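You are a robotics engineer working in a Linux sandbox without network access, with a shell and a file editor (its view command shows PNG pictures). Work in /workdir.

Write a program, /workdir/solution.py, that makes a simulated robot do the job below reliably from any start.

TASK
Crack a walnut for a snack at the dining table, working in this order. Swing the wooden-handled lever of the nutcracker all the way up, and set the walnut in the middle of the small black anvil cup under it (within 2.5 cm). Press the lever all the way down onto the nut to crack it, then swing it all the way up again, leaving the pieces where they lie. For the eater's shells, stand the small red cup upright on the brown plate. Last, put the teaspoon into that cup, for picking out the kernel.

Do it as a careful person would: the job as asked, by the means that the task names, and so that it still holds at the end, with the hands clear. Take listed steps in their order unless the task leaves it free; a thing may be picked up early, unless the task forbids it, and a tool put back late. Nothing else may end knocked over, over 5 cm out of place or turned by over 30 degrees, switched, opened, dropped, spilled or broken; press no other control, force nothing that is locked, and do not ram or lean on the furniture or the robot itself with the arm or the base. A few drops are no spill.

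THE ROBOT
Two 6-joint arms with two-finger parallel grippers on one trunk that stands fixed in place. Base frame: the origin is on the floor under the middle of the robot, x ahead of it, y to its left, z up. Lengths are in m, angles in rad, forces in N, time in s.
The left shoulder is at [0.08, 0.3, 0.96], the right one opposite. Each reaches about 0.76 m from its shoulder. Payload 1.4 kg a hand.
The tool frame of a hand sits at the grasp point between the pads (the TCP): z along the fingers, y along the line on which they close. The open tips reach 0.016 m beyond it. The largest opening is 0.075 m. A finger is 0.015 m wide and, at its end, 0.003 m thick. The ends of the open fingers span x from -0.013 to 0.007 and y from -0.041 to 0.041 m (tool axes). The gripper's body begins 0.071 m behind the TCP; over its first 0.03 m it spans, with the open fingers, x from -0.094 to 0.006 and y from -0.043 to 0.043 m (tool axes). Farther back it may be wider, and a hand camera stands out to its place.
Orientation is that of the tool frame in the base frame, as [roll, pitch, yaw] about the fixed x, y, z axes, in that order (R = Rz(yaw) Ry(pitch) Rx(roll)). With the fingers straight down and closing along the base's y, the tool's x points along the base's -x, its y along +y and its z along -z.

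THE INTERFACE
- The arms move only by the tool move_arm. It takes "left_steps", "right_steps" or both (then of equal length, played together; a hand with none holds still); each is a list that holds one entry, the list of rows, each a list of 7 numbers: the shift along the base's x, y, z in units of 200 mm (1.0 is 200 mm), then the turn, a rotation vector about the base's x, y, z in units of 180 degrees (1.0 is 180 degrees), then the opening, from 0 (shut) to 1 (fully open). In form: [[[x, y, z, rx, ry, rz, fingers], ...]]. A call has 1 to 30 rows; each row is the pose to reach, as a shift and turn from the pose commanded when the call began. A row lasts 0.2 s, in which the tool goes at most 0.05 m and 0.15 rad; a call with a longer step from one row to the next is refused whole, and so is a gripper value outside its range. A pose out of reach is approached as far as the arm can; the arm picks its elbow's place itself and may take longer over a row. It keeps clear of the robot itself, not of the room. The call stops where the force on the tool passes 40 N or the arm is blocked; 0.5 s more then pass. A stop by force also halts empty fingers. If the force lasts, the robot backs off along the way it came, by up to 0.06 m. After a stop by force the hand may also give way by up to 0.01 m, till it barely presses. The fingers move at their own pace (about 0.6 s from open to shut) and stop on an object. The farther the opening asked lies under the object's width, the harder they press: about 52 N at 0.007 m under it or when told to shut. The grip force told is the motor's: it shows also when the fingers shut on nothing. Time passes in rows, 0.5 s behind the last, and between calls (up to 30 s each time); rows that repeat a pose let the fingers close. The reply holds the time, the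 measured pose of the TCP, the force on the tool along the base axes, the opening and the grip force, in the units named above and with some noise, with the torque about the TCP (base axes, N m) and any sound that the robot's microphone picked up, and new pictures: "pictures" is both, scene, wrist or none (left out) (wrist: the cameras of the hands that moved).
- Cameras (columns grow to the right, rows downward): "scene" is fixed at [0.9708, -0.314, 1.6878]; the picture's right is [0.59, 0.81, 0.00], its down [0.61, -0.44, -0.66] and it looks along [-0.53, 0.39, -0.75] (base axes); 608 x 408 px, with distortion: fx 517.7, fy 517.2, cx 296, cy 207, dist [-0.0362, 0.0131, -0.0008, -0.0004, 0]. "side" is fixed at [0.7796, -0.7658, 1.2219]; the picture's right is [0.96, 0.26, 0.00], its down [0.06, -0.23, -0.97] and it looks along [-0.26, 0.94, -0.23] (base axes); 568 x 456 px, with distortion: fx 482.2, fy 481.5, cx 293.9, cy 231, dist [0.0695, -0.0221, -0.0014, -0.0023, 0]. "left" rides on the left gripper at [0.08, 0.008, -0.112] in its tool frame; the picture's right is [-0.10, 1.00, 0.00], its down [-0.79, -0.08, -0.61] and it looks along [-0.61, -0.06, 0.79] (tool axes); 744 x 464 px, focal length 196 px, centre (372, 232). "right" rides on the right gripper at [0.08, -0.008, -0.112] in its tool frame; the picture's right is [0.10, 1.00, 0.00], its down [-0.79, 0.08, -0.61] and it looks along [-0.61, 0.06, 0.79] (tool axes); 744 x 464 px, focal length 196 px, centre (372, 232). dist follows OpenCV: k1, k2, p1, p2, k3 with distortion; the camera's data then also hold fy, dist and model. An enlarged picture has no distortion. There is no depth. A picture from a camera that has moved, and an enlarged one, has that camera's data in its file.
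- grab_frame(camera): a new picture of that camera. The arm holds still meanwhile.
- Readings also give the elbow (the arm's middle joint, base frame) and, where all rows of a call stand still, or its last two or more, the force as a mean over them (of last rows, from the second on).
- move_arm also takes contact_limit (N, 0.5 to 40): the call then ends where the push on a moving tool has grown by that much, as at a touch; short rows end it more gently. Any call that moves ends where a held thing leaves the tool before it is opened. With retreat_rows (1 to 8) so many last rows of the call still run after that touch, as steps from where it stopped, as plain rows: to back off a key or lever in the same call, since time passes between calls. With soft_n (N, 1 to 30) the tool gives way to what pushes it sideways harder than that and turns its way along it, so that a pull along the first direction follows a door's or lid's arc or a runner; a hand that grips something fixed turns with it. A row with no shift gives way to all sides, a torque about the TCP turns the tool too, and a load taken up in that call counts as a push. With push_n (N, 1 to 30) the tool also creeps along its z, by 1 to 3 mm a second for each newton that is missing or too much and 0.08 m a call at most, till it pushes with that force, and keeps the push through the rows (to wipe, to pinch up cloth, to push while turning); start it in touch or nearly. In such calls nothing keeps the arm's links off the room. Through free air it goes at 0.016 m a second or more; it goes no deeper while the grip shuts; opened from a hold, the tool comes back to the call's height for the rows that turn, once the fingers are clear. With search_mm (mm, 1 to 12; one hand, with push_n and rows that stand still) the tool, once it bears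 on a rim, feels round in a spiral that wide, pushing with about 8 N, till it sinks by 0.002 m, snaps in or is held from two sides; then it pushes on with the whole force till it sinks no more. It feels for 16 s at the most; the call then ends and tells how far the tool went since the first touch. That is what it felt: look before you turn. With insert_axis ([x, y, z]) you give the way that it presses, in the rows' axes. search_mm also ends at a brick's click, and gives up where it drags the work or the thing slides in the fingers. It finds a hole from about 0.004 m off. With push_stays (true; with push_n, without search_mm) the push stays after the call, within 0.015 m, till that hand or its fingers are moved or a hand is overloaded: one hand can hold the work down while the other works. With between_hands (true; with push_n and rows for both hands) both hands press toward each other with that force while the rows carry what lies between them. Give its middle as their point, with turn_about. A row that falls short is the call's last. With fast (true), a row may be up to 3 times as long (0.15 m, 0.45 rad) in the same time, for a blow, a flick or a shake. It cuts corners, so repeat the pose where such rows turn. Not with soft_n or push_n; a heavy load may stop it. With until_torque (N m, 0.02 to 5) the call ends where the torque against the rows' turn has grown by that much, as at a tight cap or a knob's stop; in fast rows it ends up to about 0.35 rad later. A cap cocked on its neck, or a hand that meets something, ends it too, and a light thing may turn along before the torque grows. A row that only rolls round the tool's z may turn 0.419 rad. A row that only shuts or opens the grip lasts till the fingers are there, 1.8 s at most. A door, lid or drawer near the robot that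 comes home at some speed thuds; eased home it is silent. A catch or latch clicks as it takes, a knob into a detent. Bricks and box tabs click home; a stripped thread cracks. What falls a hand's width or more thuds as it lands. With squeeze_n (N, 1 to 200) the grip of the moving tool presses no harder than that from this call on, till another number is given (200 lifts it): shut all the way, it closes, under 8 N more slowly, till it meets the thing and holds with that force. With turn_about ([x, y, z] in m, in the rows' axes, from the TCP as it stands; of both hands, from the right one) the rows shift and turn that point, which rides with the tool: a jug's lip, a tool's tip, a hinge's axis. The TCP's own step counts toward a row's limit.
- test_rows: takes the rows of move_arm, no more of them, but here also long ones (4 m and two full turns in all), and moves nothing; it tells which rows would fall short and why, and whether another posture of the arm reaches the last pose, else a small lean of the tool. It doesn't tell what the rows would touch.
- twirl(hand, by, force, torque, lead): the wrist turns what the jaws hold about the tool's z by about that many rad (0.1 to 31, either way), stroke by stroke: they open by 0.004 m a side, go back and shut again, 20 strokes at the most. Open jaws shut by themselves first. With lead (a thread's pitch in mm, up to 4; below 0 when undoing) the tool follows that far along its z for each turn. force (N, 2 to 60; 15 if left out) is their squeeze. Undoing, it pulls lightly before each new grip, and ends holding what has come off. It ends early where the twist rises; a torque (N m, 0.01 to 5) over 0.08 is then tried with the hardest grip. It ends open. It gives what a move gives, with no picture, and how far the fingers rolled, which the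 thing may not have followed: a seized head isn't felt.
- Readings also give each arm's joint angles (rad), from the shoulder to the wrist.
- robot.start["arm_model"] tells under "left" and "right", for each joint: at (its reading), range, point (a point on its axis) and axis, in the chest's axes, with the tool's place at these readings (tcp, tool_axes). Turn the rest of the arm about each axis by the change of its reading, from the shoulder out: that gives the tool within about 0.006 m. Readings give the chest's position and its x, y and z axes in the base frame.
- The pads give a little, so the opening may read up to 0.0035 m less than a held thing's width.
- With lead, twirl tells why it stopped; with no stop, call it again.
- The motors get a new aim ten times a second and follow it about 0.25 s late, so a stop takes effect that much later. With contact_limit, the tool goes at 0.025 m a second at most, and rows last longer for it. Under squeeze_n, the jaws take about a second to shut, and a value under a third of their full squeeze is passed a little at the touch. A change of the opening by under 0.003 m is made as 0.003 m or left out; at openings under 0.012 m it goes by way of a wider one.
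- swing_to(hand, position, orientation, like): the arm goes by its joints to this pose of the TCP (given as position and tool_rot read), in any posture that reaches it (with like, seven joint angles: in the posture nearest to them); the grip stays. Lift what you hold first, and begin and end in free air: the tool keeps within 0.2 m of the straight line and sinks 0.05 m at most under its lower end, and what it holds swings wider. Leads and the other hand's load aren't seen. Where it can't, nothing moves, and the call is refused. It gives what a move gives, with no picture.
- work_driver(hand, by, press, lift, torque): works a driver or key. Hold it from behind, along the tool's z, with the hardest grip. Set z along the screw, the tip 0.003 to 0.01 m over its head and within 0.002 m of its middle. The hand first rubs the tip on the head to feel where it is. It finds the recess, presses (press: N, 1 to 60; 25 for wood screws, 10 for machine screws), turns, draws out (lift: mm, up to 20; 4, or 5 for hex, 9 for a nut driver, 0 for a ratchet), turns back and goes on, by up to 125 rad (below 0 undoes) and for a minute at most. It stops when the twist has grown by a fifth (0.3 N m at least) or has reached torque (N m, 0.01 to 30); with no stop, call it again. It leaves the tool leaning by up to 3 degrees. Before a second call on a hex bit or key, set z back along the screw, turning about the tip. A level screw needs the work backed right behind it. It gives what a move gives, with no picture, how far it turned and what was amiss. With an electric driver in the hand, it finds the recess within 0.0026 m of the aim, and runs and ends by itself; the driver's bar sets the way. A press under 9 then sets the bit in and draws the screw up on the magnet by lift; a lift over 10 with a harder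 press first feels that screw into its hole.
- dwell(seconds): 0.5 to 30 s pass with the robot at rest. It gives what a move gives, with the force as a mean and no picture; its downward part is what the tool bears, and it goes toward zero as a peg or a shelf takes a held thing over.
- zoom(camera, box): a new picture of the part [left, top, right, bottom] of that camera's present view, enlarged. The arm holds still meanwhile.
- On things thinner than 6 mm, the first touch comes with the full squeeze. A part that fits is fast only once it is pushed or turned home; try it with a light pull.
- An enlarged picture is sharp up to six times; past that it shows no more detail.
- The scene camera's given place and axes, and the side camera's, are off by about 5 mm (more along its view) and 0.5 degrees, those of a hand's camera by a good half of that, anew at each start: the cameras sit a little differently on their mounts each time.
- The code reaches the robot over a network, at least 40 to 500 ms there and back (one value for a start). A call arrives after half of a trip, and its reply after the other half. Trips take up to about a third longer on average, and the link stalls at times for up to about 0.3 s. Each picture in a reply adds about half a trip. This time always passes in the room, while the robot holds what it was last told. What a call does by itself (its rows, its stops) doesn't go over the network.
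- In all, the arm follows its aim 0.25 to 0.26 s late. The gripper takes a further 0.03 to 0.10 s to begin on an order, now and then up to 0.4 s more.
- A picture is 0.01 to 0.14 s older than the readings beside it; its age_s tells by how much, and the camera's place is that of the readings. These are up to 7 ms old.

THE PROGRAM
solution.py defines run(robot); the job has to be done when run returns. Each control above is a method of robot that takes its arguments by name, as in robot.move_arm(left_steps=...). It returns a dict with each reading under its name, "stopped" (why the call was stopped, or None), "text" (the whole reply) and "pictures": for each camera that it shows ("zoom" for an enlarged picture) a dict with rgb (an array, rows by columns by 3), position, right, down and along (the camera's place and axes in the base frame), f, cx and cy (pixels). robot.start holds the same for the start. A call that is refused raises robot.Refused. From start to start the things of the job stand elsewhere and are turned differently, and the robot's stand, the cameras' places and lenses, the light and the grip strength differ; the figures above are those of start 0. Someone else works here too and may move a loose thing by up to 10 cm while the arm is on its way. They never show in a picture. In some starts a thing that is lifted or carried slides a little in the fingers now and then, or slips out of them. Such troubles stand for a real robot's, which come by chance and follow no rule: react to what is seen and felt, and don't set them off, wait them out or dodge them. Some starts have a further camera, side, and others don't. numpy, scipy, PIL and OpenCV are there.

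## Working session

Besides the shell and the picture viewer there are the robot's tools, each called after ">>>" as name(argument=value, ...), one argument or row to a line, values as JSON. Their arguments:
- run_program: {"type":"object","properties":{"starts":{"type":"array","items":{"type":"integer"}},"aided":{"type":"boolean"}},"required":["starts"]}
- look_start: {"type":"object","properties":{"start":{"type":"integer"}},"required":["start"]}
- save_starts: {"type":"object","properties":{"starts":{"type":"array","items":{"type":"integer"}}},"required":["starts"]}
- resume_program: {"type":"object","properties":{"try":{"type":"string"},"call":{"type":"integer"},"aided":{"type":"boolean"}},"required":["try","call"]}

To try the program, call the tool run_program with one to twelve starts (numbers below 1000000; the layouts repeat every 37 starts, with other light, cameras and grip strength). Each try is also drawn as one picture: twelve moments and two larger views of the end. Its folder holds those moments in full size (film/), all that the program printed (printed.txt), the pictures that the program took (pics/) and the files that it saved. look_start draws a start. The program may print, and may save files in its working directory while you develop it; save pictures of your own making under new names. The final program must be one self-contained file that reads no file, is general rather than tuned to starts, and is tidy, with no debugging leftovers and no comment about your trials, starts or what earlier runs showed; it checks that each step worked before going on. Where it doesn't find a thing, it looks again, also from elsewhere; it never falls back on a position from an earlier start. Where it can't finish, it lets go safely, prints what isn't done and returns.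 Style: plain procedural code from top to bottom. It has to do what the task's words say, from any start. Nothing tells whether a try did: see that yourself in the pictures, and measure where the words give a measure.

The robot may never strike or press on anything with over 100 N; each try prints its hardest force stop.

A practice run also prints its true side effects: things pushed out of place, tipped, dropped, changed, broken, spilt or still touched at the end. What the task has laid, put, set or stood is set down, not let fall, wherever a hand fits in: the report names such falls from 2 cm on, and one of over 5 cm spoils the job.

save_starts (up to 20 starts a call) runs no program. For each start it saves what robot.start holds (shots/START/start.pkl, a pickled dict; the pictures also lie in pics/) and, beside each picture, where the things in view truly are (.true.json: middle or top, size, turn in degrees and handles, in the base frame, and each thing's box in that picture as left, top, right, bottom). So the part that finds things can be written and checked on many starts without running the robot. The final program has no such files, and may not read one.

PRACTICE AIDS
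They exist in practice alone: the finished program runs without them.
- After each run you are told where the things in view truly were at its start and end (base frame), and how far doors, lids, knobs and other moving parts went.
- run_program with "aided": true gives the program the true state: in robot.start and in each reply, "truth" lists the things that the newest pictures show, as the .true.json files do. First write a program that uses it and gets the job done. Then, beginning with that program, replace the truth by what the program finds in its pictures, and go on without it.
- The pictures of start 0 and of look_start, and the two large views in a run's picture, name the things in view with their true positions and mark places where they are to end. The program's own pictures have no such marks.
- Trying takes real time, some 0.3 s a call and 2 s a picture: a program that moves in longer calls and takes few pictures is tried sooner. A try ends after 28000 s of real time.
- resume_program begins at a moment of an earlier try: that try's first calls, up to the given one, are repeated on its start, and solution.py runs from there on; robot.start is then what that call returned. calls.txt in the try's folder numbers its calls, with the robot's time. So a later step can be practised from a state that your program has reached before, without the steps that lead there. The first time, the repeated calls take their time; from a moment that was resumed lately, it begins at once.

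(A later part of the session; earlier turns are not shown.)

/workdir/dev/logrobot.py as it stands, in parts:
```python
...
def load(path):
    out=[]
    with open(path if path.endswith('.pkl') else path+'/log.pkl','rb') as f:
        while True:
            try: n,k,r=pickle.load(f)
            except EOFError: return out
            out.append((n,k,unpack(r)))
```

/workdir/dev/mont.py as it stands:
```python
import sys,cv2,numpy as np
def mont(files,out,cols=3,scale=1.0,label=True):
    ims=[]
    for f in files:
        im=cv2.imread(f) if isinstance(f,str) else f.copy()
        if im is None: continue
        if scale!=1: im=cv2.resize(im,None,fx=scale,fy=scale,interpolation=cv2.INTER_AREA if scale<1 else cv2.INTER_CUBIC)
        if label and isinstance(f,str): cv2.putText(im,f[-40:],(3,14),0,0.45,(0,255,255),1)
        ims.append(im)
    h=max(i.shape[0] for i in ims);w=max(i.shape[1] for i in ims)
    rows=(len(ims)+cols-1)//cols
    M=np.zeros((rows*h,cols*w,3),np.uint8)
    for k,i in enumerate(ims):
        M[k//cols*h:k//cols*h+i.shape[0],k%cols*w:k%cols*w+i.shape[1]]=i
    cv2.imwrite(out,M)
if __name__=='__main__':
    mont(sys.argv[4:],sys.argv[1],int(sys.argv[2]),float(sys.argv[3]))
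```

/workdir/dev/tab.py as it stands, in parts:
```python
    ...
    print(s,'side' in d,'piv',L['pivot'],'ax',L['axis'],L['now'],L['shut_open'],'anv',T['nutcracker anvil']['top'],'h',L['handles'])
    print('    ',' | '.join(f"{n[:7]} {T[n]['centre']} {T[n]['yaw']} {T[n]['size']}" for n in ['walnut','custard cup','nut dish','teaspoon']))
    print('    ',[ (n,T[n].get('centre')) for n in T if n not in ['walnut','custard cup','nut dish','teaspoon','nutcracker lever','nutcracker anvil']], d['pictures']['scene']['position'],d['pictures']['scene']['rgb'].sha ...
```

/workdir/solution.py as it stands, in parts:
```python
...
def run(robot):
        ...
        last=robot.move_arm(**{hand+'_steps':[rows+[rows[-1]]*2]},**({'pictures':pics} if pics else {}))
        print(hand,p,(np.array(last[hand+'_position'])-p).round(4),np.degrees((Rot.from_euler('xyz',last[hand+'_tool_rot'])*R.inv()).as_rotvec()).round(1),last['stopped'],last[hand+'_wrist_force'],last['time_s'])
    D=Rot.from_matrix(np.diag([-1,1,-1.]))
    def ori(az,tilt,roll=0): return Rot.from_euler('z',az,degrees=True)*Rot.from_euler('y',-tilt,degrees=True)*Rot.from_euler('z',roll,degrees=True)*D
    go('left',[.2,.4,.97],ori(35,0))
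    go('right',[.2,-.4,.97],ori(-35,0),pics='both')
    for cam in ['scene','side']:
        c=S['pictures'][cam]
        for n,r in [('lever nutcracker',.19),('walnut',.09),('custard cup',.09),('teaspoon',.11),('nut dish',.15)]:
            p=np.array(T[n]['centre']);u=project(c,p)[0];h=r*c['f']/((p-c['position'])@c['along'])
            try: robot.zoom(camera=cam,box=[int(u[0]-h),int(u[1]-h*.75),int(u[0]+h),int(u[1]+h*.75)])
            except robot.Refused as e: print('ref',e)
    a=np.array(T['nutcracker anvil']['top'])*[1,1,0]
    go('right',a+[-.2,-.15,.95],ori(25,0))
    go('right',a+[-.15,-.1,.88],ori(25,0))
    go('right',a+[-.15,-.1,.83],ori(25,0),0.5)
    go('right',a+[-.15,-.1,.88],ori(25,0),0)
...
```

```bash
cd /workdir; cat > dev/v0.py <<'E'
import numpy as np, cv2
from scipy.spatial.transform import Rotation
from scipy.optimize import least_squares
def rot(v): return cv2.Rodrigues(np.asarray(v,float))[0]
def view_of(p):
    return dict(p=np.array(p['position'],float),R=Rotation.from_matrix(np.column_stack([p['right'],p['down'],p['along']])).as_matrix(),f=p['f'],c=np.array([p['cx'],p['cy']])-0.5,rgb=p['rgb'],
        lab=cv2.cvtColor(cv2.GaussianBlur(p['rgb'].astype(np.float32)/255,(0,0),0.8),cv2.COLOR_RGB2Lab))
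def project(v,P):
    X=(P-v['p'])@v['R']
    return X[...,:2]/np.maximum(X[...,2:],1e-3)*v['f']+v['c']
def moved(v,x,about):
    R=rot(x[3:6]); return {**v,'p':about+R@(v['p']-about)+x[:3],'R':R@v['R']}
def rings(prof,n=36):
    a=np.arange(n)*2*np.pi/n
    return np.vstack([np.column_stack([r*np.cos(a),r*np.sin(a),np.full(n,z)]) for r,z in prof])
def block(hx,hy,z0,z1,b=0.0015):
    s=np.array([[i,j,k] for i in(-1,1) for j in(-1,1) for k in(-1,1)])
    h=np.array([hx,hy,(z1-z0)/2])
    return np.vstack([s*(h-b+b*e) for e in np.eye(3)])+[0,0,(z0+z1)/2]
def sample(img,uv):
    uv=uv.astype(np.float32); sh=uv.shape[:-1]; uv=uv.reshape(sh[0],-1,2)
    return cv2.remap(img,uv,None,cv2.INTER_LINEAR,borderMode=cv2.BORDER_REPLICATE).reshape(*sh,-1)
def outline(v,parts,step=3):
    """parts: (name, colour, layer, verts)"""
    H,W=v['rgb'].shape[:2]; lab=np.full((H,W),-1,np.int32)
    order=sorted(range(len(parts)),key=lambda k:(parts[k][2],-np.linalg.norm(parts[k][3].mean(0)-v['p'])))
    off=np.cumsum([0]+[len(p[3]) for p in parts]); out=[]
    for k in order:
        V=parts[k][3]
        if ((V-v['p'])@v['R'][:,2]).min()<0.005: continue
        uv=project(v,V); h=cv2.convexHull(uv.astype(np.float32),returnPoints=False)[:,0]
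        cv2.fillConvexPoly(lab,np.round(uv[h]*8).astype(np.int32),k,shift=3)
        if parts[k][1] is None: continue
        g=np.roll(h,-1); d=uv[g]-uv[h]; L=np.linalg.norm(d,axis=1); cum=np.r_[0,np.cumsum(L)]
        s=np.arange(step/2,cum[-1],max(step,cum[-1]/1500)); e=np.searchsorted(cum,s)-1; t=(s-cum[e])/L[e]
        z=(V-v['p'])@v['R'][:,2]; u=uv[h[e]]+t[:,None]*d[e]
        t=t*z[h[e]]/(t*z[h[e]]+(1-t)*z[g[e]])
        out.append(np.column_stack([np.full(len(s),k),off[k]+h[e],off[k]+g[e],t,u,d[e,1]/L[e],-d[e,0]/L[e]]))
    o=np.vstack(out); o=o[(o[:,4]>5)&(o[:,4]<W-6)&(o[:,5]>5)&(o[:,5]<H-6)]
    k=o[:,0].astype(int); u=o[:,4:6]; n=o[:,6:8]
    at=lambda q: lab[np.round(q[:,1]).astype(int),np.round(q[:,0]).astype(int)]
    col=np.array([str(p[1]) for p in parts]+['bg']); rank=np.r_[np.argsort(order),-1]
    ou=at(u+3*n)
    ok=(at(u-0.8*n)==k)&(col[ou]!=col[k])&(rank[ou]<rank[k])&(rank[at(u-3*n)]<=rank[k])
    o=o[ok]
    return dict(part=o[:,0].astype(int),a=o[:,1].astype(int),b=o[:,2].astype(int),t=o[:,3:4],uv=o[:,4:6],n=o[:,6:8])
def points(o,parts):
    V=np.vstack([p[3] for p in parts]); return V[o['a']]*(1-o['t'])+V[o['b']]*o['t']
def edges(v,o,w):
    s=np.arange(-w-1,w+1.01,0.5); n=o['n']; t=n[:,::-1]*[1,-1]
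    base=o['uv'][:,None]+s[None,:,None]*n[:,None]
    prof=sum(sample(v['lab'],base+k*t[:,None]) for k in(-1.5,0,1.5))/3
    g=np.linalg.norm(prof[:,4:]-prof[:,:-4],axis=2)/2; s=s[2:-2]
    peak=(g[:,1:-1]>=g[:,:-2])&(g[:,1:-1]>g[:,2:])
    sc=peak*np.sqrt(g[:,1:-1])*np.exp(-.5*(s[1:-1]/(w*0.9))**2)
    j=sc.argmax(1)+1; i=np.arange(len(j)); a,b,c=g[i,j-1],g[i,j],g[i,j+1]
    d=s[j]+0.25*(a-c)/np.minimum(a-2*b+c,-1e-6)*(sc.max(1)>0)
    return o['uv']+d[:,None]*n,np.clip((b-1)/4,0,1)*(sc.max(1)>0)
def fit(model,x,sig,wins,step=3,x0=None):
    x=np.array(x,float); x0=x.copy() if x0 is None else x0
    for w in wins:
        sc=model(x); O=[outline(v,p,step) for v,p in sc]; E=[edges(v,o,w) for (v,p),o in zip(sc,O)]
        def res(x): return np.concatenate([((project(v,points(o,p))-e[0])*o['n']).sum(1) for (v,p),o,e in zip(model(x),O,E)])
        wt=np.concatenate([e[1] for e in E]); r=res(x)
        J=np.column_stack([(res(x+1e-5*e)-r)/1e-5 for e in np.eye(len(x))]); dx=0*x
        for it in range(8):
            rr=r+J@dx; ww=wt/(1+(rr/max(0.7,w*0.6**(it+1)))**2)**2/2**2
            dx=-np.linalg.solve(J.T@(J*ww[:,None])+np.diag(1/sig**2),J.T@(ww*r)+(x-x0)/sig**2)
        x=x+dx
    rr=r+J@dx
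    return x,np.mean((abs(rr)<1)*(wt>.2)),np.sqrt(np.diag(np.linalg.inv(J.T@(J*ww[:,None])+np.diag(1/sig**2))))
def draw(v,parts,k=1):
    im=cv2.resize(v['rgb'][...,::-1],None,fx=k,fy=k,interpolation=cv2.INTER_CUBIC); o=outline(v,parts)
    for u in o['uv']: cv2.circle(im,tuple(np.round(((u+.5)*k-.5)*8).astype(int)),6,(0,255,0),-1,shift=3)
    return im
D=dict(bh=.018,bx=.06,by=.125,px=.015,py=.015,ph=.078,pc=.095,ar=.022,ah=.036,rr=.007,hr=.011,h0=.2,h1=.28,ramr=.015,ram0=-.014,ram1=-.005,rama=.048,
   c0=.036,c1=.043,c2=.045,ch=.045,ci=.042,pr=.1,pz=.023,pb=.06,wa=.019,wb=.016,wz=.015,cr=.024,cah=.075,
   sb=.021,sw=.014,sz=.006,s0=.07,s1=.07,sh0=.0025,sh1=.005,sz0=.005,sz1=.003)
def place(parts,x,y,yaw): return [(n,c,l,V@rot([0,0,yaw]).T+[x,y,.76]) for n,c,l,V in parts]
def cracker(d,ang=np.radians(10)):
    R=rot([ang,0,0]); ax=lambda V: V[:,[0,2,1]]*[1,-1,1]; L=lambda V: V@R.T+[0,.095,.074]
    return [('board','br',0,block(d['bx'],d['by'],0,d['bh'],.002)),('post','k',1,block(d['px'],d['py'],d['bh']-.001,d['ph'],.001)+[0,d['pc'],0]),
      ('anvil','k',1,rings([(d['ar'],d['bh']),(d['ar'],d['ah']-.002),(d['ar']-.002,d['ah'])])+[0,.047,0]),
      ('ram','k',1,L(rings([(d['ramr'],d['ram0']),(d['ramr'],d['ram1'])])-[0,d['rama'],0])),
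      ('rod','k',1,L(ax(rings([(d['rr'],0),(d['rr'],d['h0'])],16)))),('handle','w',1,L(ax(rings([(d['hr'],d['h0']),(d['hr'],d['h1'])],16))))]
def cup(d): return [('cup','r',1,rings([(d['c0'],0),(d['c1'],.022),(d['c2'],d['ch'])],48))]
def plate(d): return [('plate','p',0,rings([(d['pb'],0),(d['pr'],d['pz']-.002),(d['pr'],d['pz'])],64))]
def walnut(d):
    V=rings([(np.cos(a),np.sin(a)) for a in np.linspace(-1.4,1.4,11)],20)
    return [('walnut','n',1,V*[d['wa'],d['wb'],d['wb']]+[0,0,d['wz']])]
def candle(d): return [('candle','y',1,rings([(d['cr'],0),(d['cr'],d['cah'])]))]
def spoon(d):
    b=rings([(1,d['sz']),(.6,.001)],24)*[d['sb'],d['sw'],1]+[d['s0']-d['sb'],0,0]; x=d['s0']-2*d['sb']
    h=np.array([[xx,s*w,z-t] for xx,w,z in[(x,d['sh0'],d['sz0']),(-d['s1'],d['sh1'],d['sz1'])] for s in(-1,1) for t in(0,.002)])
    return [('bowl','s',0,b),('shaft','s',0,h)]
def world(d,T):
    out=[]
    for n,f in[('lever nutcracker',cracker),('custard cup',cup),('nut dish',plate),('walnut',walnut),('teaspoon',spoon)]:
        out+=place(f(d),*T[n]['centre'][:2],np.radians(T[n]['yaw']))
    c=np.array(T['lever nutcracker']['centre'][:2])
    for o in([.1,.435],[.17,.495]): out+=place(candle(d),*(c+o),0)
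    return out
E
cat > dev/dims.py <<'E'
import sys; sys.path.insert(0,'dev')
from v0 import *; from logrobot import load; from mont import mont; import pickle
V=[];cams=[]
for run in ['003_start0','004_start1','004_start2','004_start8','004_start12']:
    if run[2]=='3':
        lg=pickle.load(open('runs/'+run+'/log.pkl','rb')); lg=[('start',{},lg[0][1])]+[('zoom',{'camera':'scene' if n[:2]=='sc' else 'side'},r) for n,r in lg[1:13]]
    else: lg=load('runs/'+run)
    T={t['name']:t for t in lg[0][2]['truth']}
    for cam in['scene','side']:
        vs=[view_of(r['pictures']['zoom']) for n,k,r in lg if n=='zoom' and k['camera']==cam and isinstance(r,dict)]
        W=world(D,T); c=np.array([.55,.1,.76])
        m=lambda x:[(moved(v,x,v['p']),W) for v in vs]
        x,q,s=fit(m,np.zeros(6),np.array([.01]*3+[.01]*3),[25,20,12,8,5,3],6)
        print(run,cam,(x[:3]*1000).round(1),np.degrees(x[3:]).round(2),round(q,2))
        cams.append(([moved(v,x,v['p']) for v in vs],T))
keys=list(D); d=dict(D)
for it in range(4):
    def m(x):
        dd=dict(zip(keys,x)); out=[]
        for vs,T in cams:
            W=world(dd,T); out+=[(v,W) for v in vs]
        return out
    x,q,s=fit(m,[d[k] for k in keys],np.full(len(keys),.004),[8,4] if it<2 else [3],8); d=dict(zip(keys,x))
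    for i,(vs,T) in enumerate(cams):
        W=world(d,T); y,q2,_=fit(lambda x:[(moved(v,x,v['p']),W) for v in vs],np.zeros(6),np.full(6,.01),[4,3],6); cams[i]=([moved(v,y,v['p']) for v in vs],T)
print(q,{k:round(float(v),4) for k,v in d.items()}); pickle.dump(d,open('dev/dims.pkl','wb'))
ims=[draw(v,world(d,cams[i][1])) for i,js in[(0,[0,1,2,3,5]),(1,[3,5]),(3,[0,3])] for v in [cams[i][0][j] for j in js]]
mont(ims,'dev/m.jpg')
E
time python3 dev/dims.py
```

```text
003_start0 scene [ -1.9 -10.1  11.1] [ 0.41 -0.03 -0.26] 0.43
003_start0 side [  4.2  -9.2 -12.9] [0.74 0.23 0.04] 0.48
004_start1 scene [ -8.8 -11.   -6.2] [ 0.36  0.15 -0.08] 0.51
004_start1 side [-5.4  0.5 -0. ] [ 0.36 -0.3   0.12] 0.4
004_start2 scene [-3.3 -4.  13.3] [ 0.39 -0.67 -0.04] 0.46
004_start2 side [-10.8   1.5   8.9] [-0.12 -1.01  0.19] 0.45
004_start8 scene [ 3.9 -1.8 -4.5] [-0.02  0.42  0.08] 0.53
004_start8 side [ 3.5 -6.9 -1.3] [-0.11  0.01 -0.29] 0.44
004_start12 scene [ 0.7 -6.8  3.7] [-0.01 -0.24 -0.22] 0.5
004_start12 side [-0.5 -5.3 -5.9] [ 0.41  0.15 -0.2 ] 0.37
0.6452425373134328 {'bh': 0.02, 'bx': 0.0594, 'by': 0.1244, 'px': 0.0149, 'py': 0.0147, 'ph': 0.0774, 'pc': 0.0946, 'ar': 0.0218, 'ah': 0.0341, 'rr': 0.0058, 'hr': 0.0112, 'h0': 0.2001, 'h1': 0.2788, 'ramr': 0.014, 'ram0': -0.0106, 'ram1': -0.0059, 'rama': 0.0486, 'c0': 0.037, 'c1': 0.0436, 'c2': 0.0449, 'ch': 0.0451, 'ci': 0.042, 'pr': 0.0993, 'pz': 0.0227, 'pb': 0.0552, 'wa': 0.0194, 'wb': 0.0155, 'wz': 0.0129, 'cr': 0.0238, 'cah': 0.0759, 'sb': 0.0212, 'sw': 0.0139, 'sz': 0.0062, 's0': 0.0696, 's1': 0.0698, 'sh0': 0.0019, 'sh1': 0.0042, 'sz0': 0.0061, 'sz1': 0.003}
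real	0m5.346s
user	0m5.844s
sys	0m0.339s
```

View /workdir/dev/m.jpg

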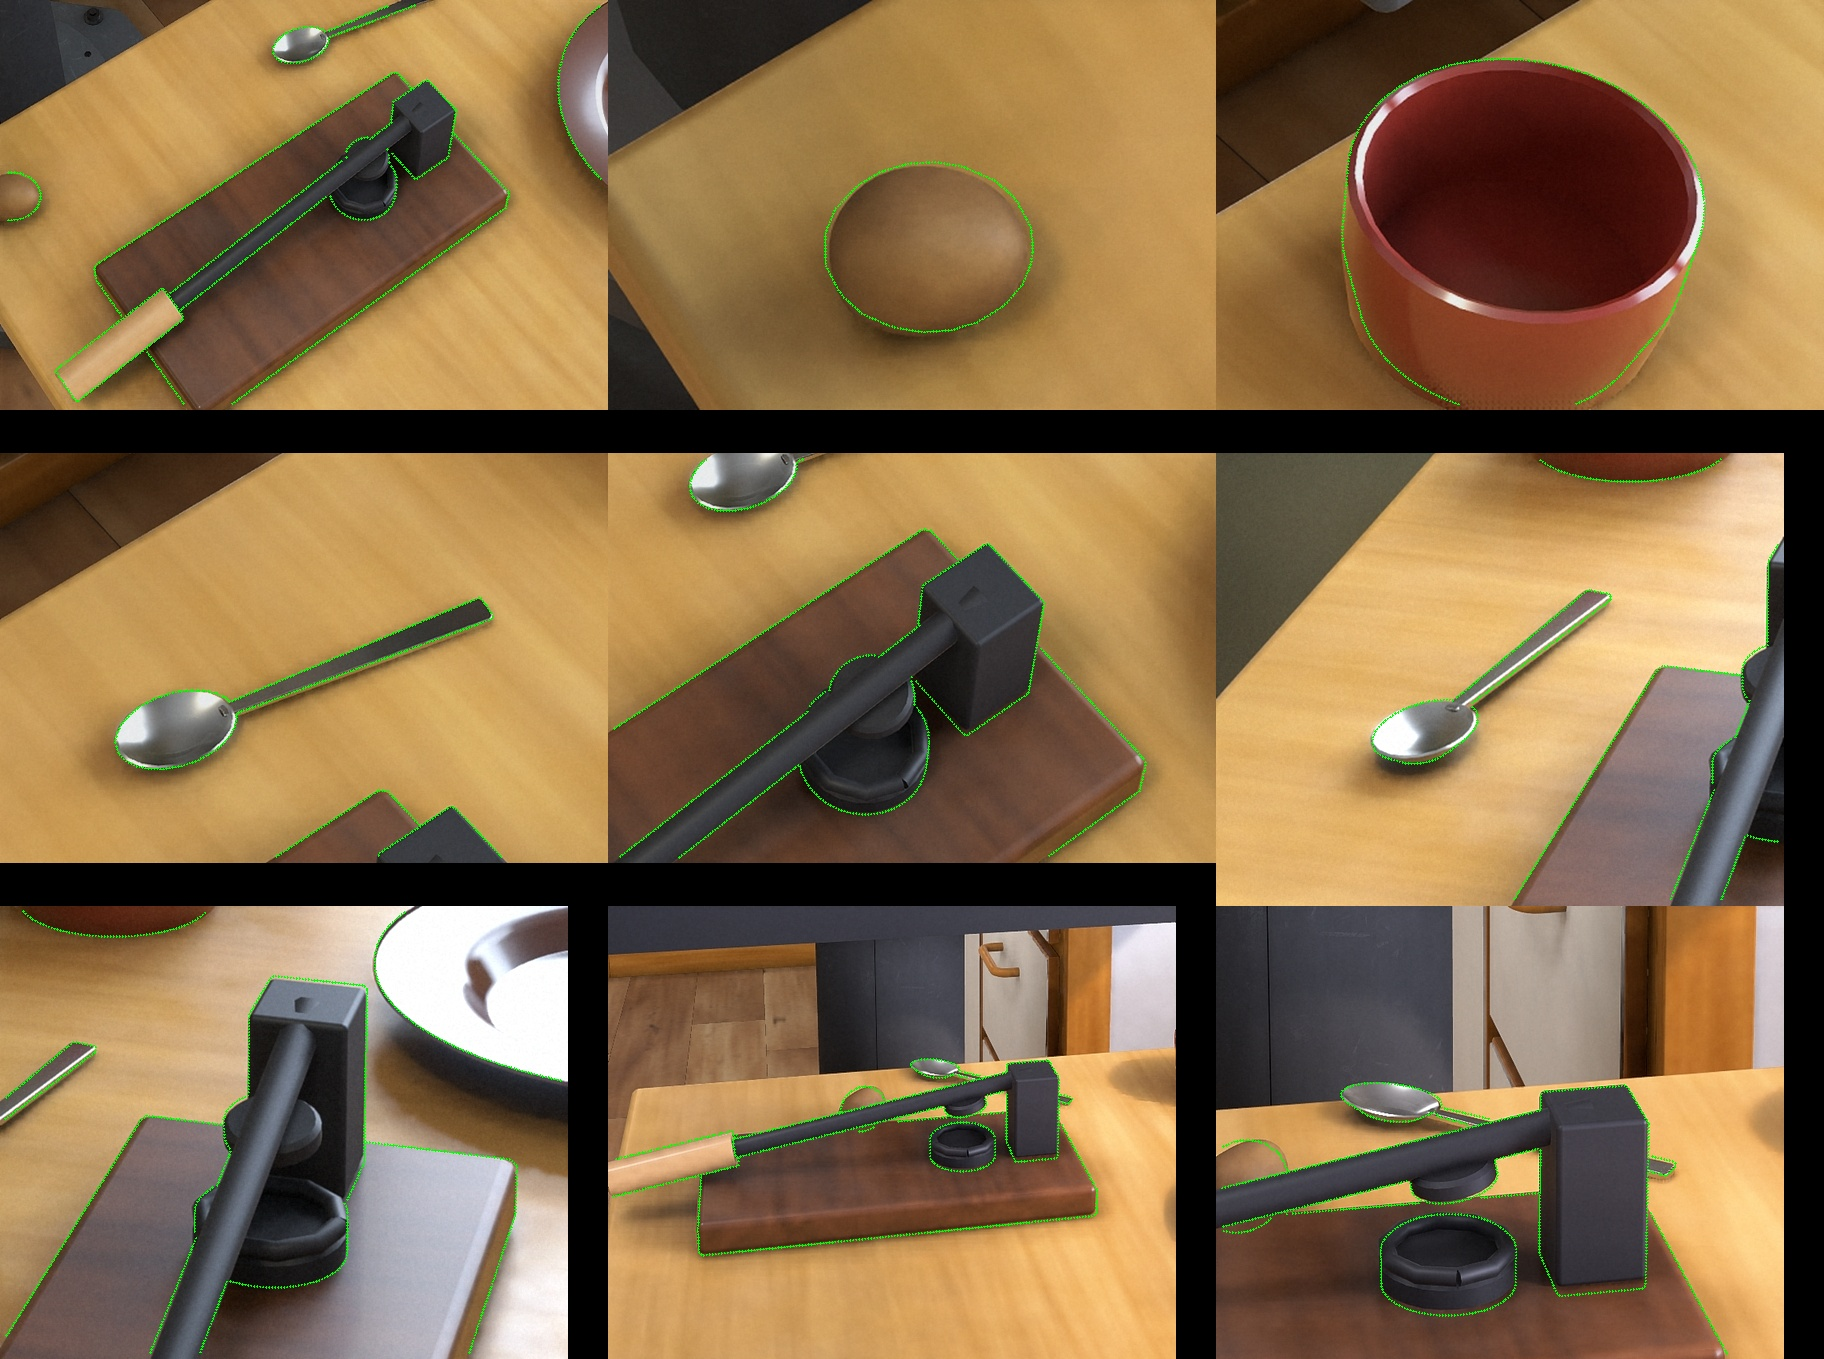

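```bash
cd /workdir; cat > dev/wr.py <<'E'
import sys; sys.path.insert(0,'dev')
from v0 import *; from logrobot import load; from mont import mont; import pickle, itertools
np.set_printoptions(suppress=True,linewidth=200)
d=pickle.load(open('dev/dims.pkl','rb')); d.update(c0=.04,c1=.044,bx=.06,by=.125,pr=.0997)
def gripper(p,R,w):
    out=[]
    for s in(-1,1):
        V=np.array([[.003,0,.017],[-.008,0,.017],[.003,.004,.017],[-.008,.004,.017],[-.02,0,-.064],[-.075,0,-.064],[-.02,.04,-.064],[-.06,.04,-.064],[-.02,.04,-.075],[-.02,-.04*0,-.075]])
        V[:,1]=s*(V[:,1]+w/2); out.append(V)
    out+= [block(.045,.065,-.11,-.066)+[-.044,0,0],block(.03,.035,-.16,-.1)+[-.044,0,0]]
    return [('hand',None,5,V@R.T+p) for V in out]
def coarse(v,parts,about,rng=8,st=1.33):
    o=outline(v,parts,4); P=points(o,parts)
    lab=cv2.GaussianBlur(v['lab'],(0,0),1.8); G=np.dstack([cv2.Sobel(lab,-1,1,0),cv2.Sobel(lab,-1,0,1)])/8
    a=np.radians(np.arange(-rng,rng+.1,st)); X=np.array([[0,0,z,*r] for r in itertools.product(a,a,a) for z in(-.015,0,.015)])
    U=np.array([project(moved(v,x,about),P) for x in X])
    gx=sample(G[...,:3],U);gy=sample(G[...,3:],U); n=o['n']
    gn=np.linalg.norm(gx*n[:,:1]+gy*n[:,1:],axis=2); gt=np.linalg.norm(gx*n[:,1:]-gy*n[:,:1],axis=2)
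    sc=((gn-1.5*gt).clip(0)/(gn+3)).mean(1)
    return X[sc.argmax()],sc.max()
if __name__=='__main__':
  res=[];ims=[]
  for run in sys.argv[1:]:
    lg=load('runs/'+run); T={t['name']:t for t in lg[0][2]['truth']}; W=world(d,T)
    for n,k,r in lg[3:]:
        if n!='move_arm' or not r.get('pictures'): continue
        h='left' if 'left_steps' in k else 'right'
        v=view_of(r['pictures'][h]); p=np.array(r[h+'_position']); R=Rotation.from_euler('xyz',r[h+'_tool_rot']).as_matrix(); w=r[h+'_gripper_width']
        m=lambda x:[(moved(v,x,p),W+gripper(p+x[:3],rot(x[3:])@R,w))]
        x,s=coarse(v,m(np.zeros(6))[0][1],p)
        x,q,sd=fit(m,x,np.array([.02]*3+[.1]*3),[10,8,5,3,2,2],x0=np.zeros(6))
        print(run[4:],h[0],np.array(r[h+'_joint angles'])[[0,1,3,4,5,6]].round(1),(x[:3]*1000).round(0),np.degrees(x[3:]).round(1),round(q,2),(sd[:3].max()*1000).round(1))
        res.append((run,h,r[h+'_joint angles'],p,R,x,q,sd,lg[0][2]['arm_model'][h],r[h+'_wrist_force'])); ims.append(draw(*m(x)[0]))
  pickle.dump(res,open('dev/wr.pkl','wb')); mont([ims[i] for i in(1,3,4,7,9,19)],'dev/m.jpg',2)
E
time python3 dev/wr.py 004_start1 004_start2 004_start8 004_start12 > dev/o.txt; head -42 dev/o.txt; awk 'NR>42 && NR%3==0' dev/o.txt
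```

```text
start1 r [ 0.4  0.5  1.3  1.3  1.6 -0.1] [-4. -4. -0.] [1.3 1.7 2.9] 0.81 3.9
start1 r [ 0.4  0.9  1.   1.3  1.6 -0. ] [-2. -4. -7.] [1.6 0.7 3.2] 0.76 1.9
start1 r [ 0.4  0.9  1.1  1.1  1.6 -0. ] [ 1. -4. -6.] [1.4 1.6 3.3] 0.75 1.1
start1 r [0.4 0.9 1.  1.3 1.6 0. ] [ 1. -3. -6.] [1.6 1.9 3.4] 0.79 1.2
start1 r [ 0.5  0.8  1.1  1.2  1.6 -1. ] [ 1. -4. -6.] [0.9 3.  3.2] 0.87 0.9
start1 r [0.4 0.8 1.1 1.2 1.6 1. ] [-1. -2. -5.] [1.2 1.7 3.4] 0.83 0.5
start1 r [ 0.4  0.8  1.   1.   1.5 -0.1] [ 0. -2. -8.] [0.3 1.6 4.2] 0.76 1.1
start1 r [ 0.5  0.8  1.   0.7  1.6 -0. ] [ 3. -5. -9.] [-1.4  1.4  3.9] 0.78 0.5
start1 r [0.2 0.9 1.1 0.7 1.6 0. ] [-0. -1. -6.] [-0.6  1.9  4. ] 0.52 0.5
start1 r [ 0.3  0.8  1.3  0.5  1.7 -1.3] [ 1. -4. -9.] [-0.6  2.6  3.7] 0.86 1.4
start1 r [ 0.3  0.5  1.6  0.3  1.8 -1.3] [ 3. -2. -8.] [-2.7  2.   3.3] 0.81 2.1
start1 l [0.5 0.6 1.2 1.4 1.6 0. ] [-5. -7. -3.] [-2.6 -3.6  0.8] 0.88 1.8
start1 l [0.5 1.  0.8 1.4 1.6 0.1] [ 1. -9. -9.] [-2.7 -3.4  0.7] 0.9 0.5
start1 l [0.5 1.  0.9 1.2 1.6 0.1] [-2. -8. -7.] [-2.7 -3.4  0.7] 0.87 0.5
start1 l [0.5 1.  0.8 1.4 1.6 0.1] [-0. -9. -9.] [-2.8 -3.4  0.6] 0.86 0.5
start1 l [0.4 0.8 1.  1.3 1.6 1. ] [-2. -8. -2.] [-2.7 -3.5  0.4] 0.81 1.1
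start1 l [ 0.6  0.9  0.9  1.3  1.6 -0.9] [-4. -7. -6.] [-2.5 -3.2  0.7] 0.77 0.9
start1 l [0.5 0.9 0.8 1.1 1.6 0. ] [ -2. -10.  -2.] [-2.6 -3.2 -0.2] 0.85 0.4
start1 l [0.5 0.9 0.7 0.8 1.6 0. ] [ 1. -9.  1.] [-2.8 -2.9 -0.4] 0.84 0.6
start1 l [0.2 0.9 0.9 0.7 1.6 0. ] [ 0. -6.  5.] [-2.  -3.8 -0.5] 0.75 0.5
start1 l [ 0.2  0.7  1.4  1.   1.6 -0. ] [-2. -3.  0.] [-2.  -4.3  0.2] 0.84 0.7
start2 r [ 0.4  0.5  1.3  1.3  1.6 -0.1] [-5.  1.  1.] [ 1.6 -1.7 -0.7] 0.85 3.6
start2 r [ 0.4  0.9  1.   1.3  1.6 -0. ] [-5. -0. -1.] [ 1.7 -1.8 -0.8] 0.79 1.9
start2 r [ 0.4  0.9  1.1  1.1  1.6 -0. ] [-4.  2. -3.] [ 1.8 -2.2 -0.6] 0.76 1.1
start2 r [ 0.4  0.9  1.   1.3  1.6 -0. ] [-3.  2. -3.] [ 1.8 -1.7 -0.5] 0.88 1.2
start2 r [ 0.5  0.8  1.1  1.2  1.6 -1. ] [-2.  2. -1.] [ 1.3 -0.9 -0.6] 0.88 1.5
start2 r [0.4 0.8 1.1 1.2 1.6 1. ] [-4.  2.  1.] [ 1.7 -1.7 -0.4] 0.87 1.0
start2 r [ 0.4  0.8  1.   1.   1.5 -0.1] [-2.  2.  1.] [ 1.5 -1.2  0.1] 0.75 1.0
start2 r [ 0.5  0.8  1.   0.7  1.6 -0. ] [-2. -0.  2.] [ 1.5 -0.9  0.4] 0.81 0.5
start2 r [0.2 0.8 1.1 0.7 1.6 0. ] [ 1. -1.  0.] [ 1.6 -1.3  0.5] 0.71 0.5
start2 r [ 0.3  0.8  1.3  0.6  1.7 -1.3] [-3. -1.  3.] [ 1.  -1.2  0.1] 0.93 1.3
start2 r [ 0.3  0.5  1.6  0.2  1.8 -1.3] [-2. -2.  9.] [ 0.9 -0.8  0.4] 0.81 2.4
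start2 l [0.5 0.6 1.2 1.4 1.6 0. ] [-2. -6.  3.] [-2.6 -3.4 -1.5] 0.89 1.2
start2 l [0.5 1.  0.8 1.4 1.6 0.1] [ 1. -5. -1.] [-2.6 -3.3 -1.6] 0.81 0.7
start2 l [0.5 1.  0.9 1.2 1.6 0.1] [-0. -5. -1.] [-2.4 -3.5 -1.6] 0.81 0.7
start2 l [0.5 1.  0.8 1.4 1.6 0.1] [ 1. -6. -1.] [-2.6 -3.3 -1.7] 0.84 0.7
start2 l [0.4 0.9 1.  1.3 1.6 1. ] [-7. -6.  4.] [-2.5 -3.7 -1.9] 0.84 0.8
start2 l [ 0.6  0.9  0.9  1.3  1.6 -0.9] [-1. -8.  0.] [-3.  -3.3 -1.7] 0.8 0.8
start2 l [0.5 0.9 0.8 1.1 1.6 0. ] [-4. -4.  6.] [-2.  -3.8 -2.6] 0.82 0.6
start2 l [0.5 0.9 0.7 0.8 1.6 0. ] [-3. -1.  9.] [-1.4 -3.5 -2.3] 0.87 0.8
start2 l [0.2 0.9 0.8 0.7 1.6 0. ] [-3.  0. 12.] [-0.  -3.9 -2.3] 0.73 0.5
start2 l [ 0.2  0.7  1.4  1.   1.6 -0. ] [-2. -1.  6.] [-1.3 -4.3 -2.2] 0.84 0.4
start8 r [0.5 1.  0.9 1.2 1.6 0.1] [-1. -3.  4.] [-2.1 -0.9  2.9] 0.74 2.4
start8 r [0.5 0.9 0.9 1.3 1.6 1.1] [-5. -2.  2.] [-1.9 -0.4  3.2] 0.88 0.7
start8 r [0.3 0.9 1.  0.7 1.6 0.1] [-1. -4.  0.] [-3.   0.3  2.5] 0.66 0.5
start8 l [ 0.3  0.5  1.3  1.3  1.6 -0.1] [-0. -6.  0.] [ 0.  -3.  -0.7] 0.84 2.8
start8 l [ 0.4  0.9  1.   1.3  1.6 -0. ] [-1. -5. -1.] [-0.3 -3.  -1. ] 0.8 0.7
start8 l [ 0.4  0.7  1.1  1.   1.5 -0.1] [-2. -7.  5.] [ 0.1 -2.8 -1.1] 0.84 0.5
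start8 l [ 0.   0.6  1.4  0.9  1.5 -0.1] [ 1. -3.  3.] [ 0.3 -2.6 -1.2] 0.76 0.9
start12 r [ 0.4  0.9  1.1  1.1  1.6 -0. ] [  0. -10.   1.] [-0.2  0.1  1.2] 0.69 1.3
start12 r [0.4 0.8 1.1 1.2 1.6 1. ] [-6. -7.  2.] [-0.3  1.5  1.6] 0.86 0.8
start12 r [0.2 0.8 1.1 0.7 1.6 0. ] [ 2. -6. -4.] [-0.6  1.9  2.1] 0.6 0.6
start12 l [0.5 0.6 1.2 1.4 1.6 0. ] [ 2. -7. -1.] [ 1.6 -3.  -0.7] 0.81 1.5
start12 l [0.5 1.  0.8 1.4 1.6 0.1] [ 0. -9. -6.] [ 1.7 -3.5 -0.8] 0.81 0.5
start12 l [0.5 0.9 0.8 1.1 1.6 0. ] [-3. -9. -1.] [ 1.3 -3.6 -0.5] 0.78 0.6
start12 l [ 0.2  0.7  1.3  1.   1.6 -0. ] [ 1. -3. -0.] [ 2.1 -2.6 -0.6] 0.68 0.6
real	0m31.608s
user	0m29.228s
sys	0m4.198s
```

View /workdir/dev/m.jpg

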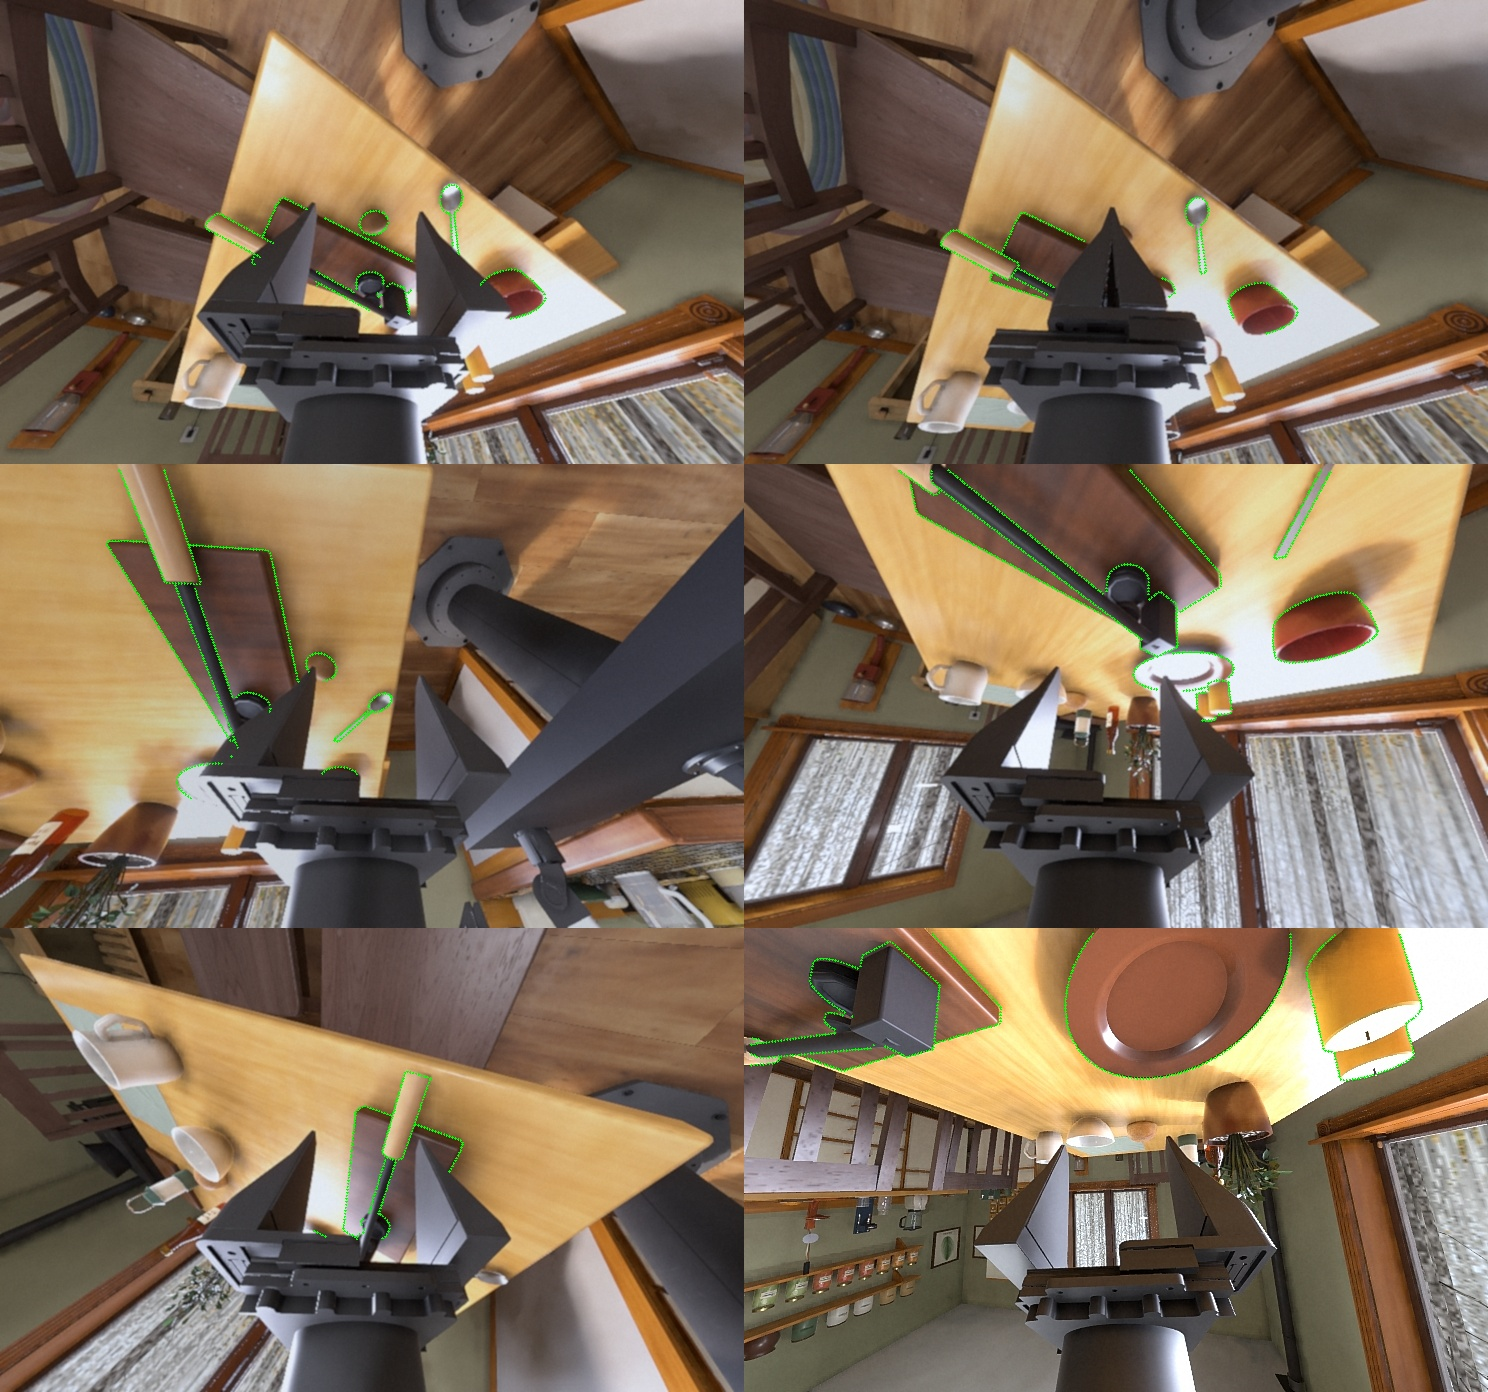

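```bash
cd /workdir; cat > dev/jo.py <<'E'
import sys; sys.path.insert(0,'dev')
from v0 import *; import pickle
np.set_printoptions(suppress=True,linewidth=200)
res=pickle.load(open('dev/wr.pkl','rb')); I=[0,1,3,4,5,6]
def fk(m,q):
    R=np.eye(3);t=np.zeros(3)
    for i,a in zip(I,q):
        r=rot(np.array(m['axis'][i])*(a-m['at'][i])); pt=np.array(m['point'][i]); t=t+R@(pt-r@pt); R=R@r
    return R@m['tcp']+t+[0,0,.96],R@np.array(m['tool_axes']).T
for run in sorted({r[0] for r in res}):
  for h in['right','left']:
    rs=[r for r in res if r[0]==run and r[1]==h]; m=rs[0][8]
    def f(y,raw=False):
        out=[]
        for _,_,q,p,R,x,qq,sd,_,F in rs:
            q=np.array(q)[I]; p0,R0=fk(m,q); p1,R1=fk(m,q+y[:6])
            e=np.r_[p1-p0+R@y[6:9],Rotation.from_matrix(R1@R0.T).as_rotvec()+R@y[9:12]]-x
            out.append(e if raw else e/np.hypot(sd,[.001]*3+[.003]*3))
        return np.array(out) if raw else np.r_[np.ravel(out),y/([.04]*6+[.004]*3+[.006]*3)]
    y=least_squares(f,np.zeros(12)).x; e=f(y,True)
    print(run,h,np.degrees(y[:6]).round(1),(y[6:9]*1e3).round(1),np.degrees(y[9:]).round(1),'rms',(e[:,:3].std(0)*1e3).round(1),np.degrees(e[:,3:].std(0)).round(2), 'fk',max(np.linalg.norm(fk(m,np.array(r[2])[I])[0]-r[3]) for r in rs).round(4),max(np.linalg.norm(fk(m,np.array(r[2])[I])[1]-r[4]) for r in rs).round(4))
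E
python3 dev/jo.py; python3 - <<'E'
import sys; sys.path.insert(0,'/workdir/dev')
from v0 import *; import pickle
from mont import mont
ims=[]
for s in range(6):
    d=pickle.load(open(f'/workdir/shots/{s}/start.pkl','rb'))
    for h in ['left','right']:
        v=view_of(d['pictures'][h]); p=np.array(d[h+'_position']); R=Rotation.from_euler('xyz',d[h+'_tool_rot']).as_matrix()
        print(s,h,((v['p']-p)@R*1e3).round(1),np.degrees(Rotation.from_matrix(R.T@v['R']).as_rotvec()).round(2))
        im=cv2.resize(v['rgb'][180:400,210:540,::-1],None,fx=1.4,fy=1.4,interpolation=cv2.INTER_CUBIC)
        for P in [[x,y,.016] for x in(-.013,.007) for y in(-.0375,.0375)]+[[0,0,0]]:
            u=(project(v,p+R@P)-[210,180]+.5)*1.4-.5; cv2.circle(im,tuple((u*8).astype(int)),12,(0,255,0),-1,shift=3)
        ims.append(im)
mont(ims[:8],'/workdir/dev/m.jpg',4)
E
```

```text
004_start1 right [-0.8  1.5 -1.7  1.8 -1.6 -4.1] [-0.3  2.3  1.5] [-0.6 -0.1 -0.1] rms [1.9 1.5 1.4] [0.2  0.57 0.2 ] fk 0.0006 0.0039
004_start1 left [ 0.4 -3.9  7.6 -7.7 -0.8  0.9] [ 2.  -0.8  1. ] [ 0.  -0.2 -0. ] rms [1.4 1.6 3.6] [0.25 0.15 0.22] fk 0.0008 0.0039
004_start12 right [-0.2  1.6 -2.8  3.  -0.2 -1.9] [-0.2 -5.6  0.7] [-0.3  0.  -0. ] rms [2.6 1.5 1.7] [0.19 0.58 0.29] fk 0.0008 0.0041
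004_start12 left [ 1.5 -2.5  5.2 -5.   2.5  0.4] [-1.5 -1.4 -1. ] [-0.4  0.1  0. ] rms [1.7 1.8 2.5] [0.24 0.25 0.28] fk 0.0006 0.004
004_start2 right [-0.  -2.3  3.4 -2.9 -0.8  0.4] [ 2.2 -0.8  3.2] [-0.3 -0.   0. ] rms [1.2 1.2 2.5] [0.2  0.41 0.2 ] fk 0.0009 0.0052
004_start2 left [ 0.3 -3.8  7.1 -7.  -1.3 -1.6] [ 2.2  1.2 -5.4] [-0.4 -0.3 -0. ] rms [2.  2.2 3.1] [0.23 0.26 0.3 ] fk 0.0009 0.0039
004_start8 right [ 0.8  1.  -1.6  1.1  2.  -2.5] [ 1.2 -2.8 -4.4] [-0.2  0.2 -0. ] rms [1.6 1.  1.6] [0.23 0.26 0.28] fk 0.0007 0.0039
004_start8 left [ 0.9 -2.9  5.3 -5.2  0.9 -0.2] [-0.8  0.  -3.8] [ 0.   0.1 -0. ] rms [1.1 1.9 1.3] [0.3  0.12 0.23] fk 0.0008 0.0044
0 left [  80.9    8.9 -111.8] [-28.39 -31.46  91.72]
0 right [  79.4   -6.4 -111.3] [-30.49 -27.8   81.06]
1 left [  81.4    9.  -111.5] [-28.4  -31.39  91.64]
1 right [  79.4   -6.7 -111.4] [-30.55 -27.65  81.03]
2 left [  81.1    8.8 -111.4] [-28.44 -31.41  91.72]
2 right [  79.    -6.9 -111.3] [-30.58 -27.71  80.97]
3 left [  81.2    8.9 -111.3] [-28.52 -31.36  91.83]
3 right [  79.1   -7.  -111.2] [-30.57 -27.63  81.13]
4 left [  81.2    8.7 -111.4] [-28.43 -31.32  91.77]
4 right [  79.2   -6.9 -111.1] [-30.58 -27.68  81.08]
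5 left [  81.     8.6 -111.6] [-28.4  -31.23  91.75]
5 right [  79.2   -6.4 -111.1] [-30.55 -27.67  81.04]
```

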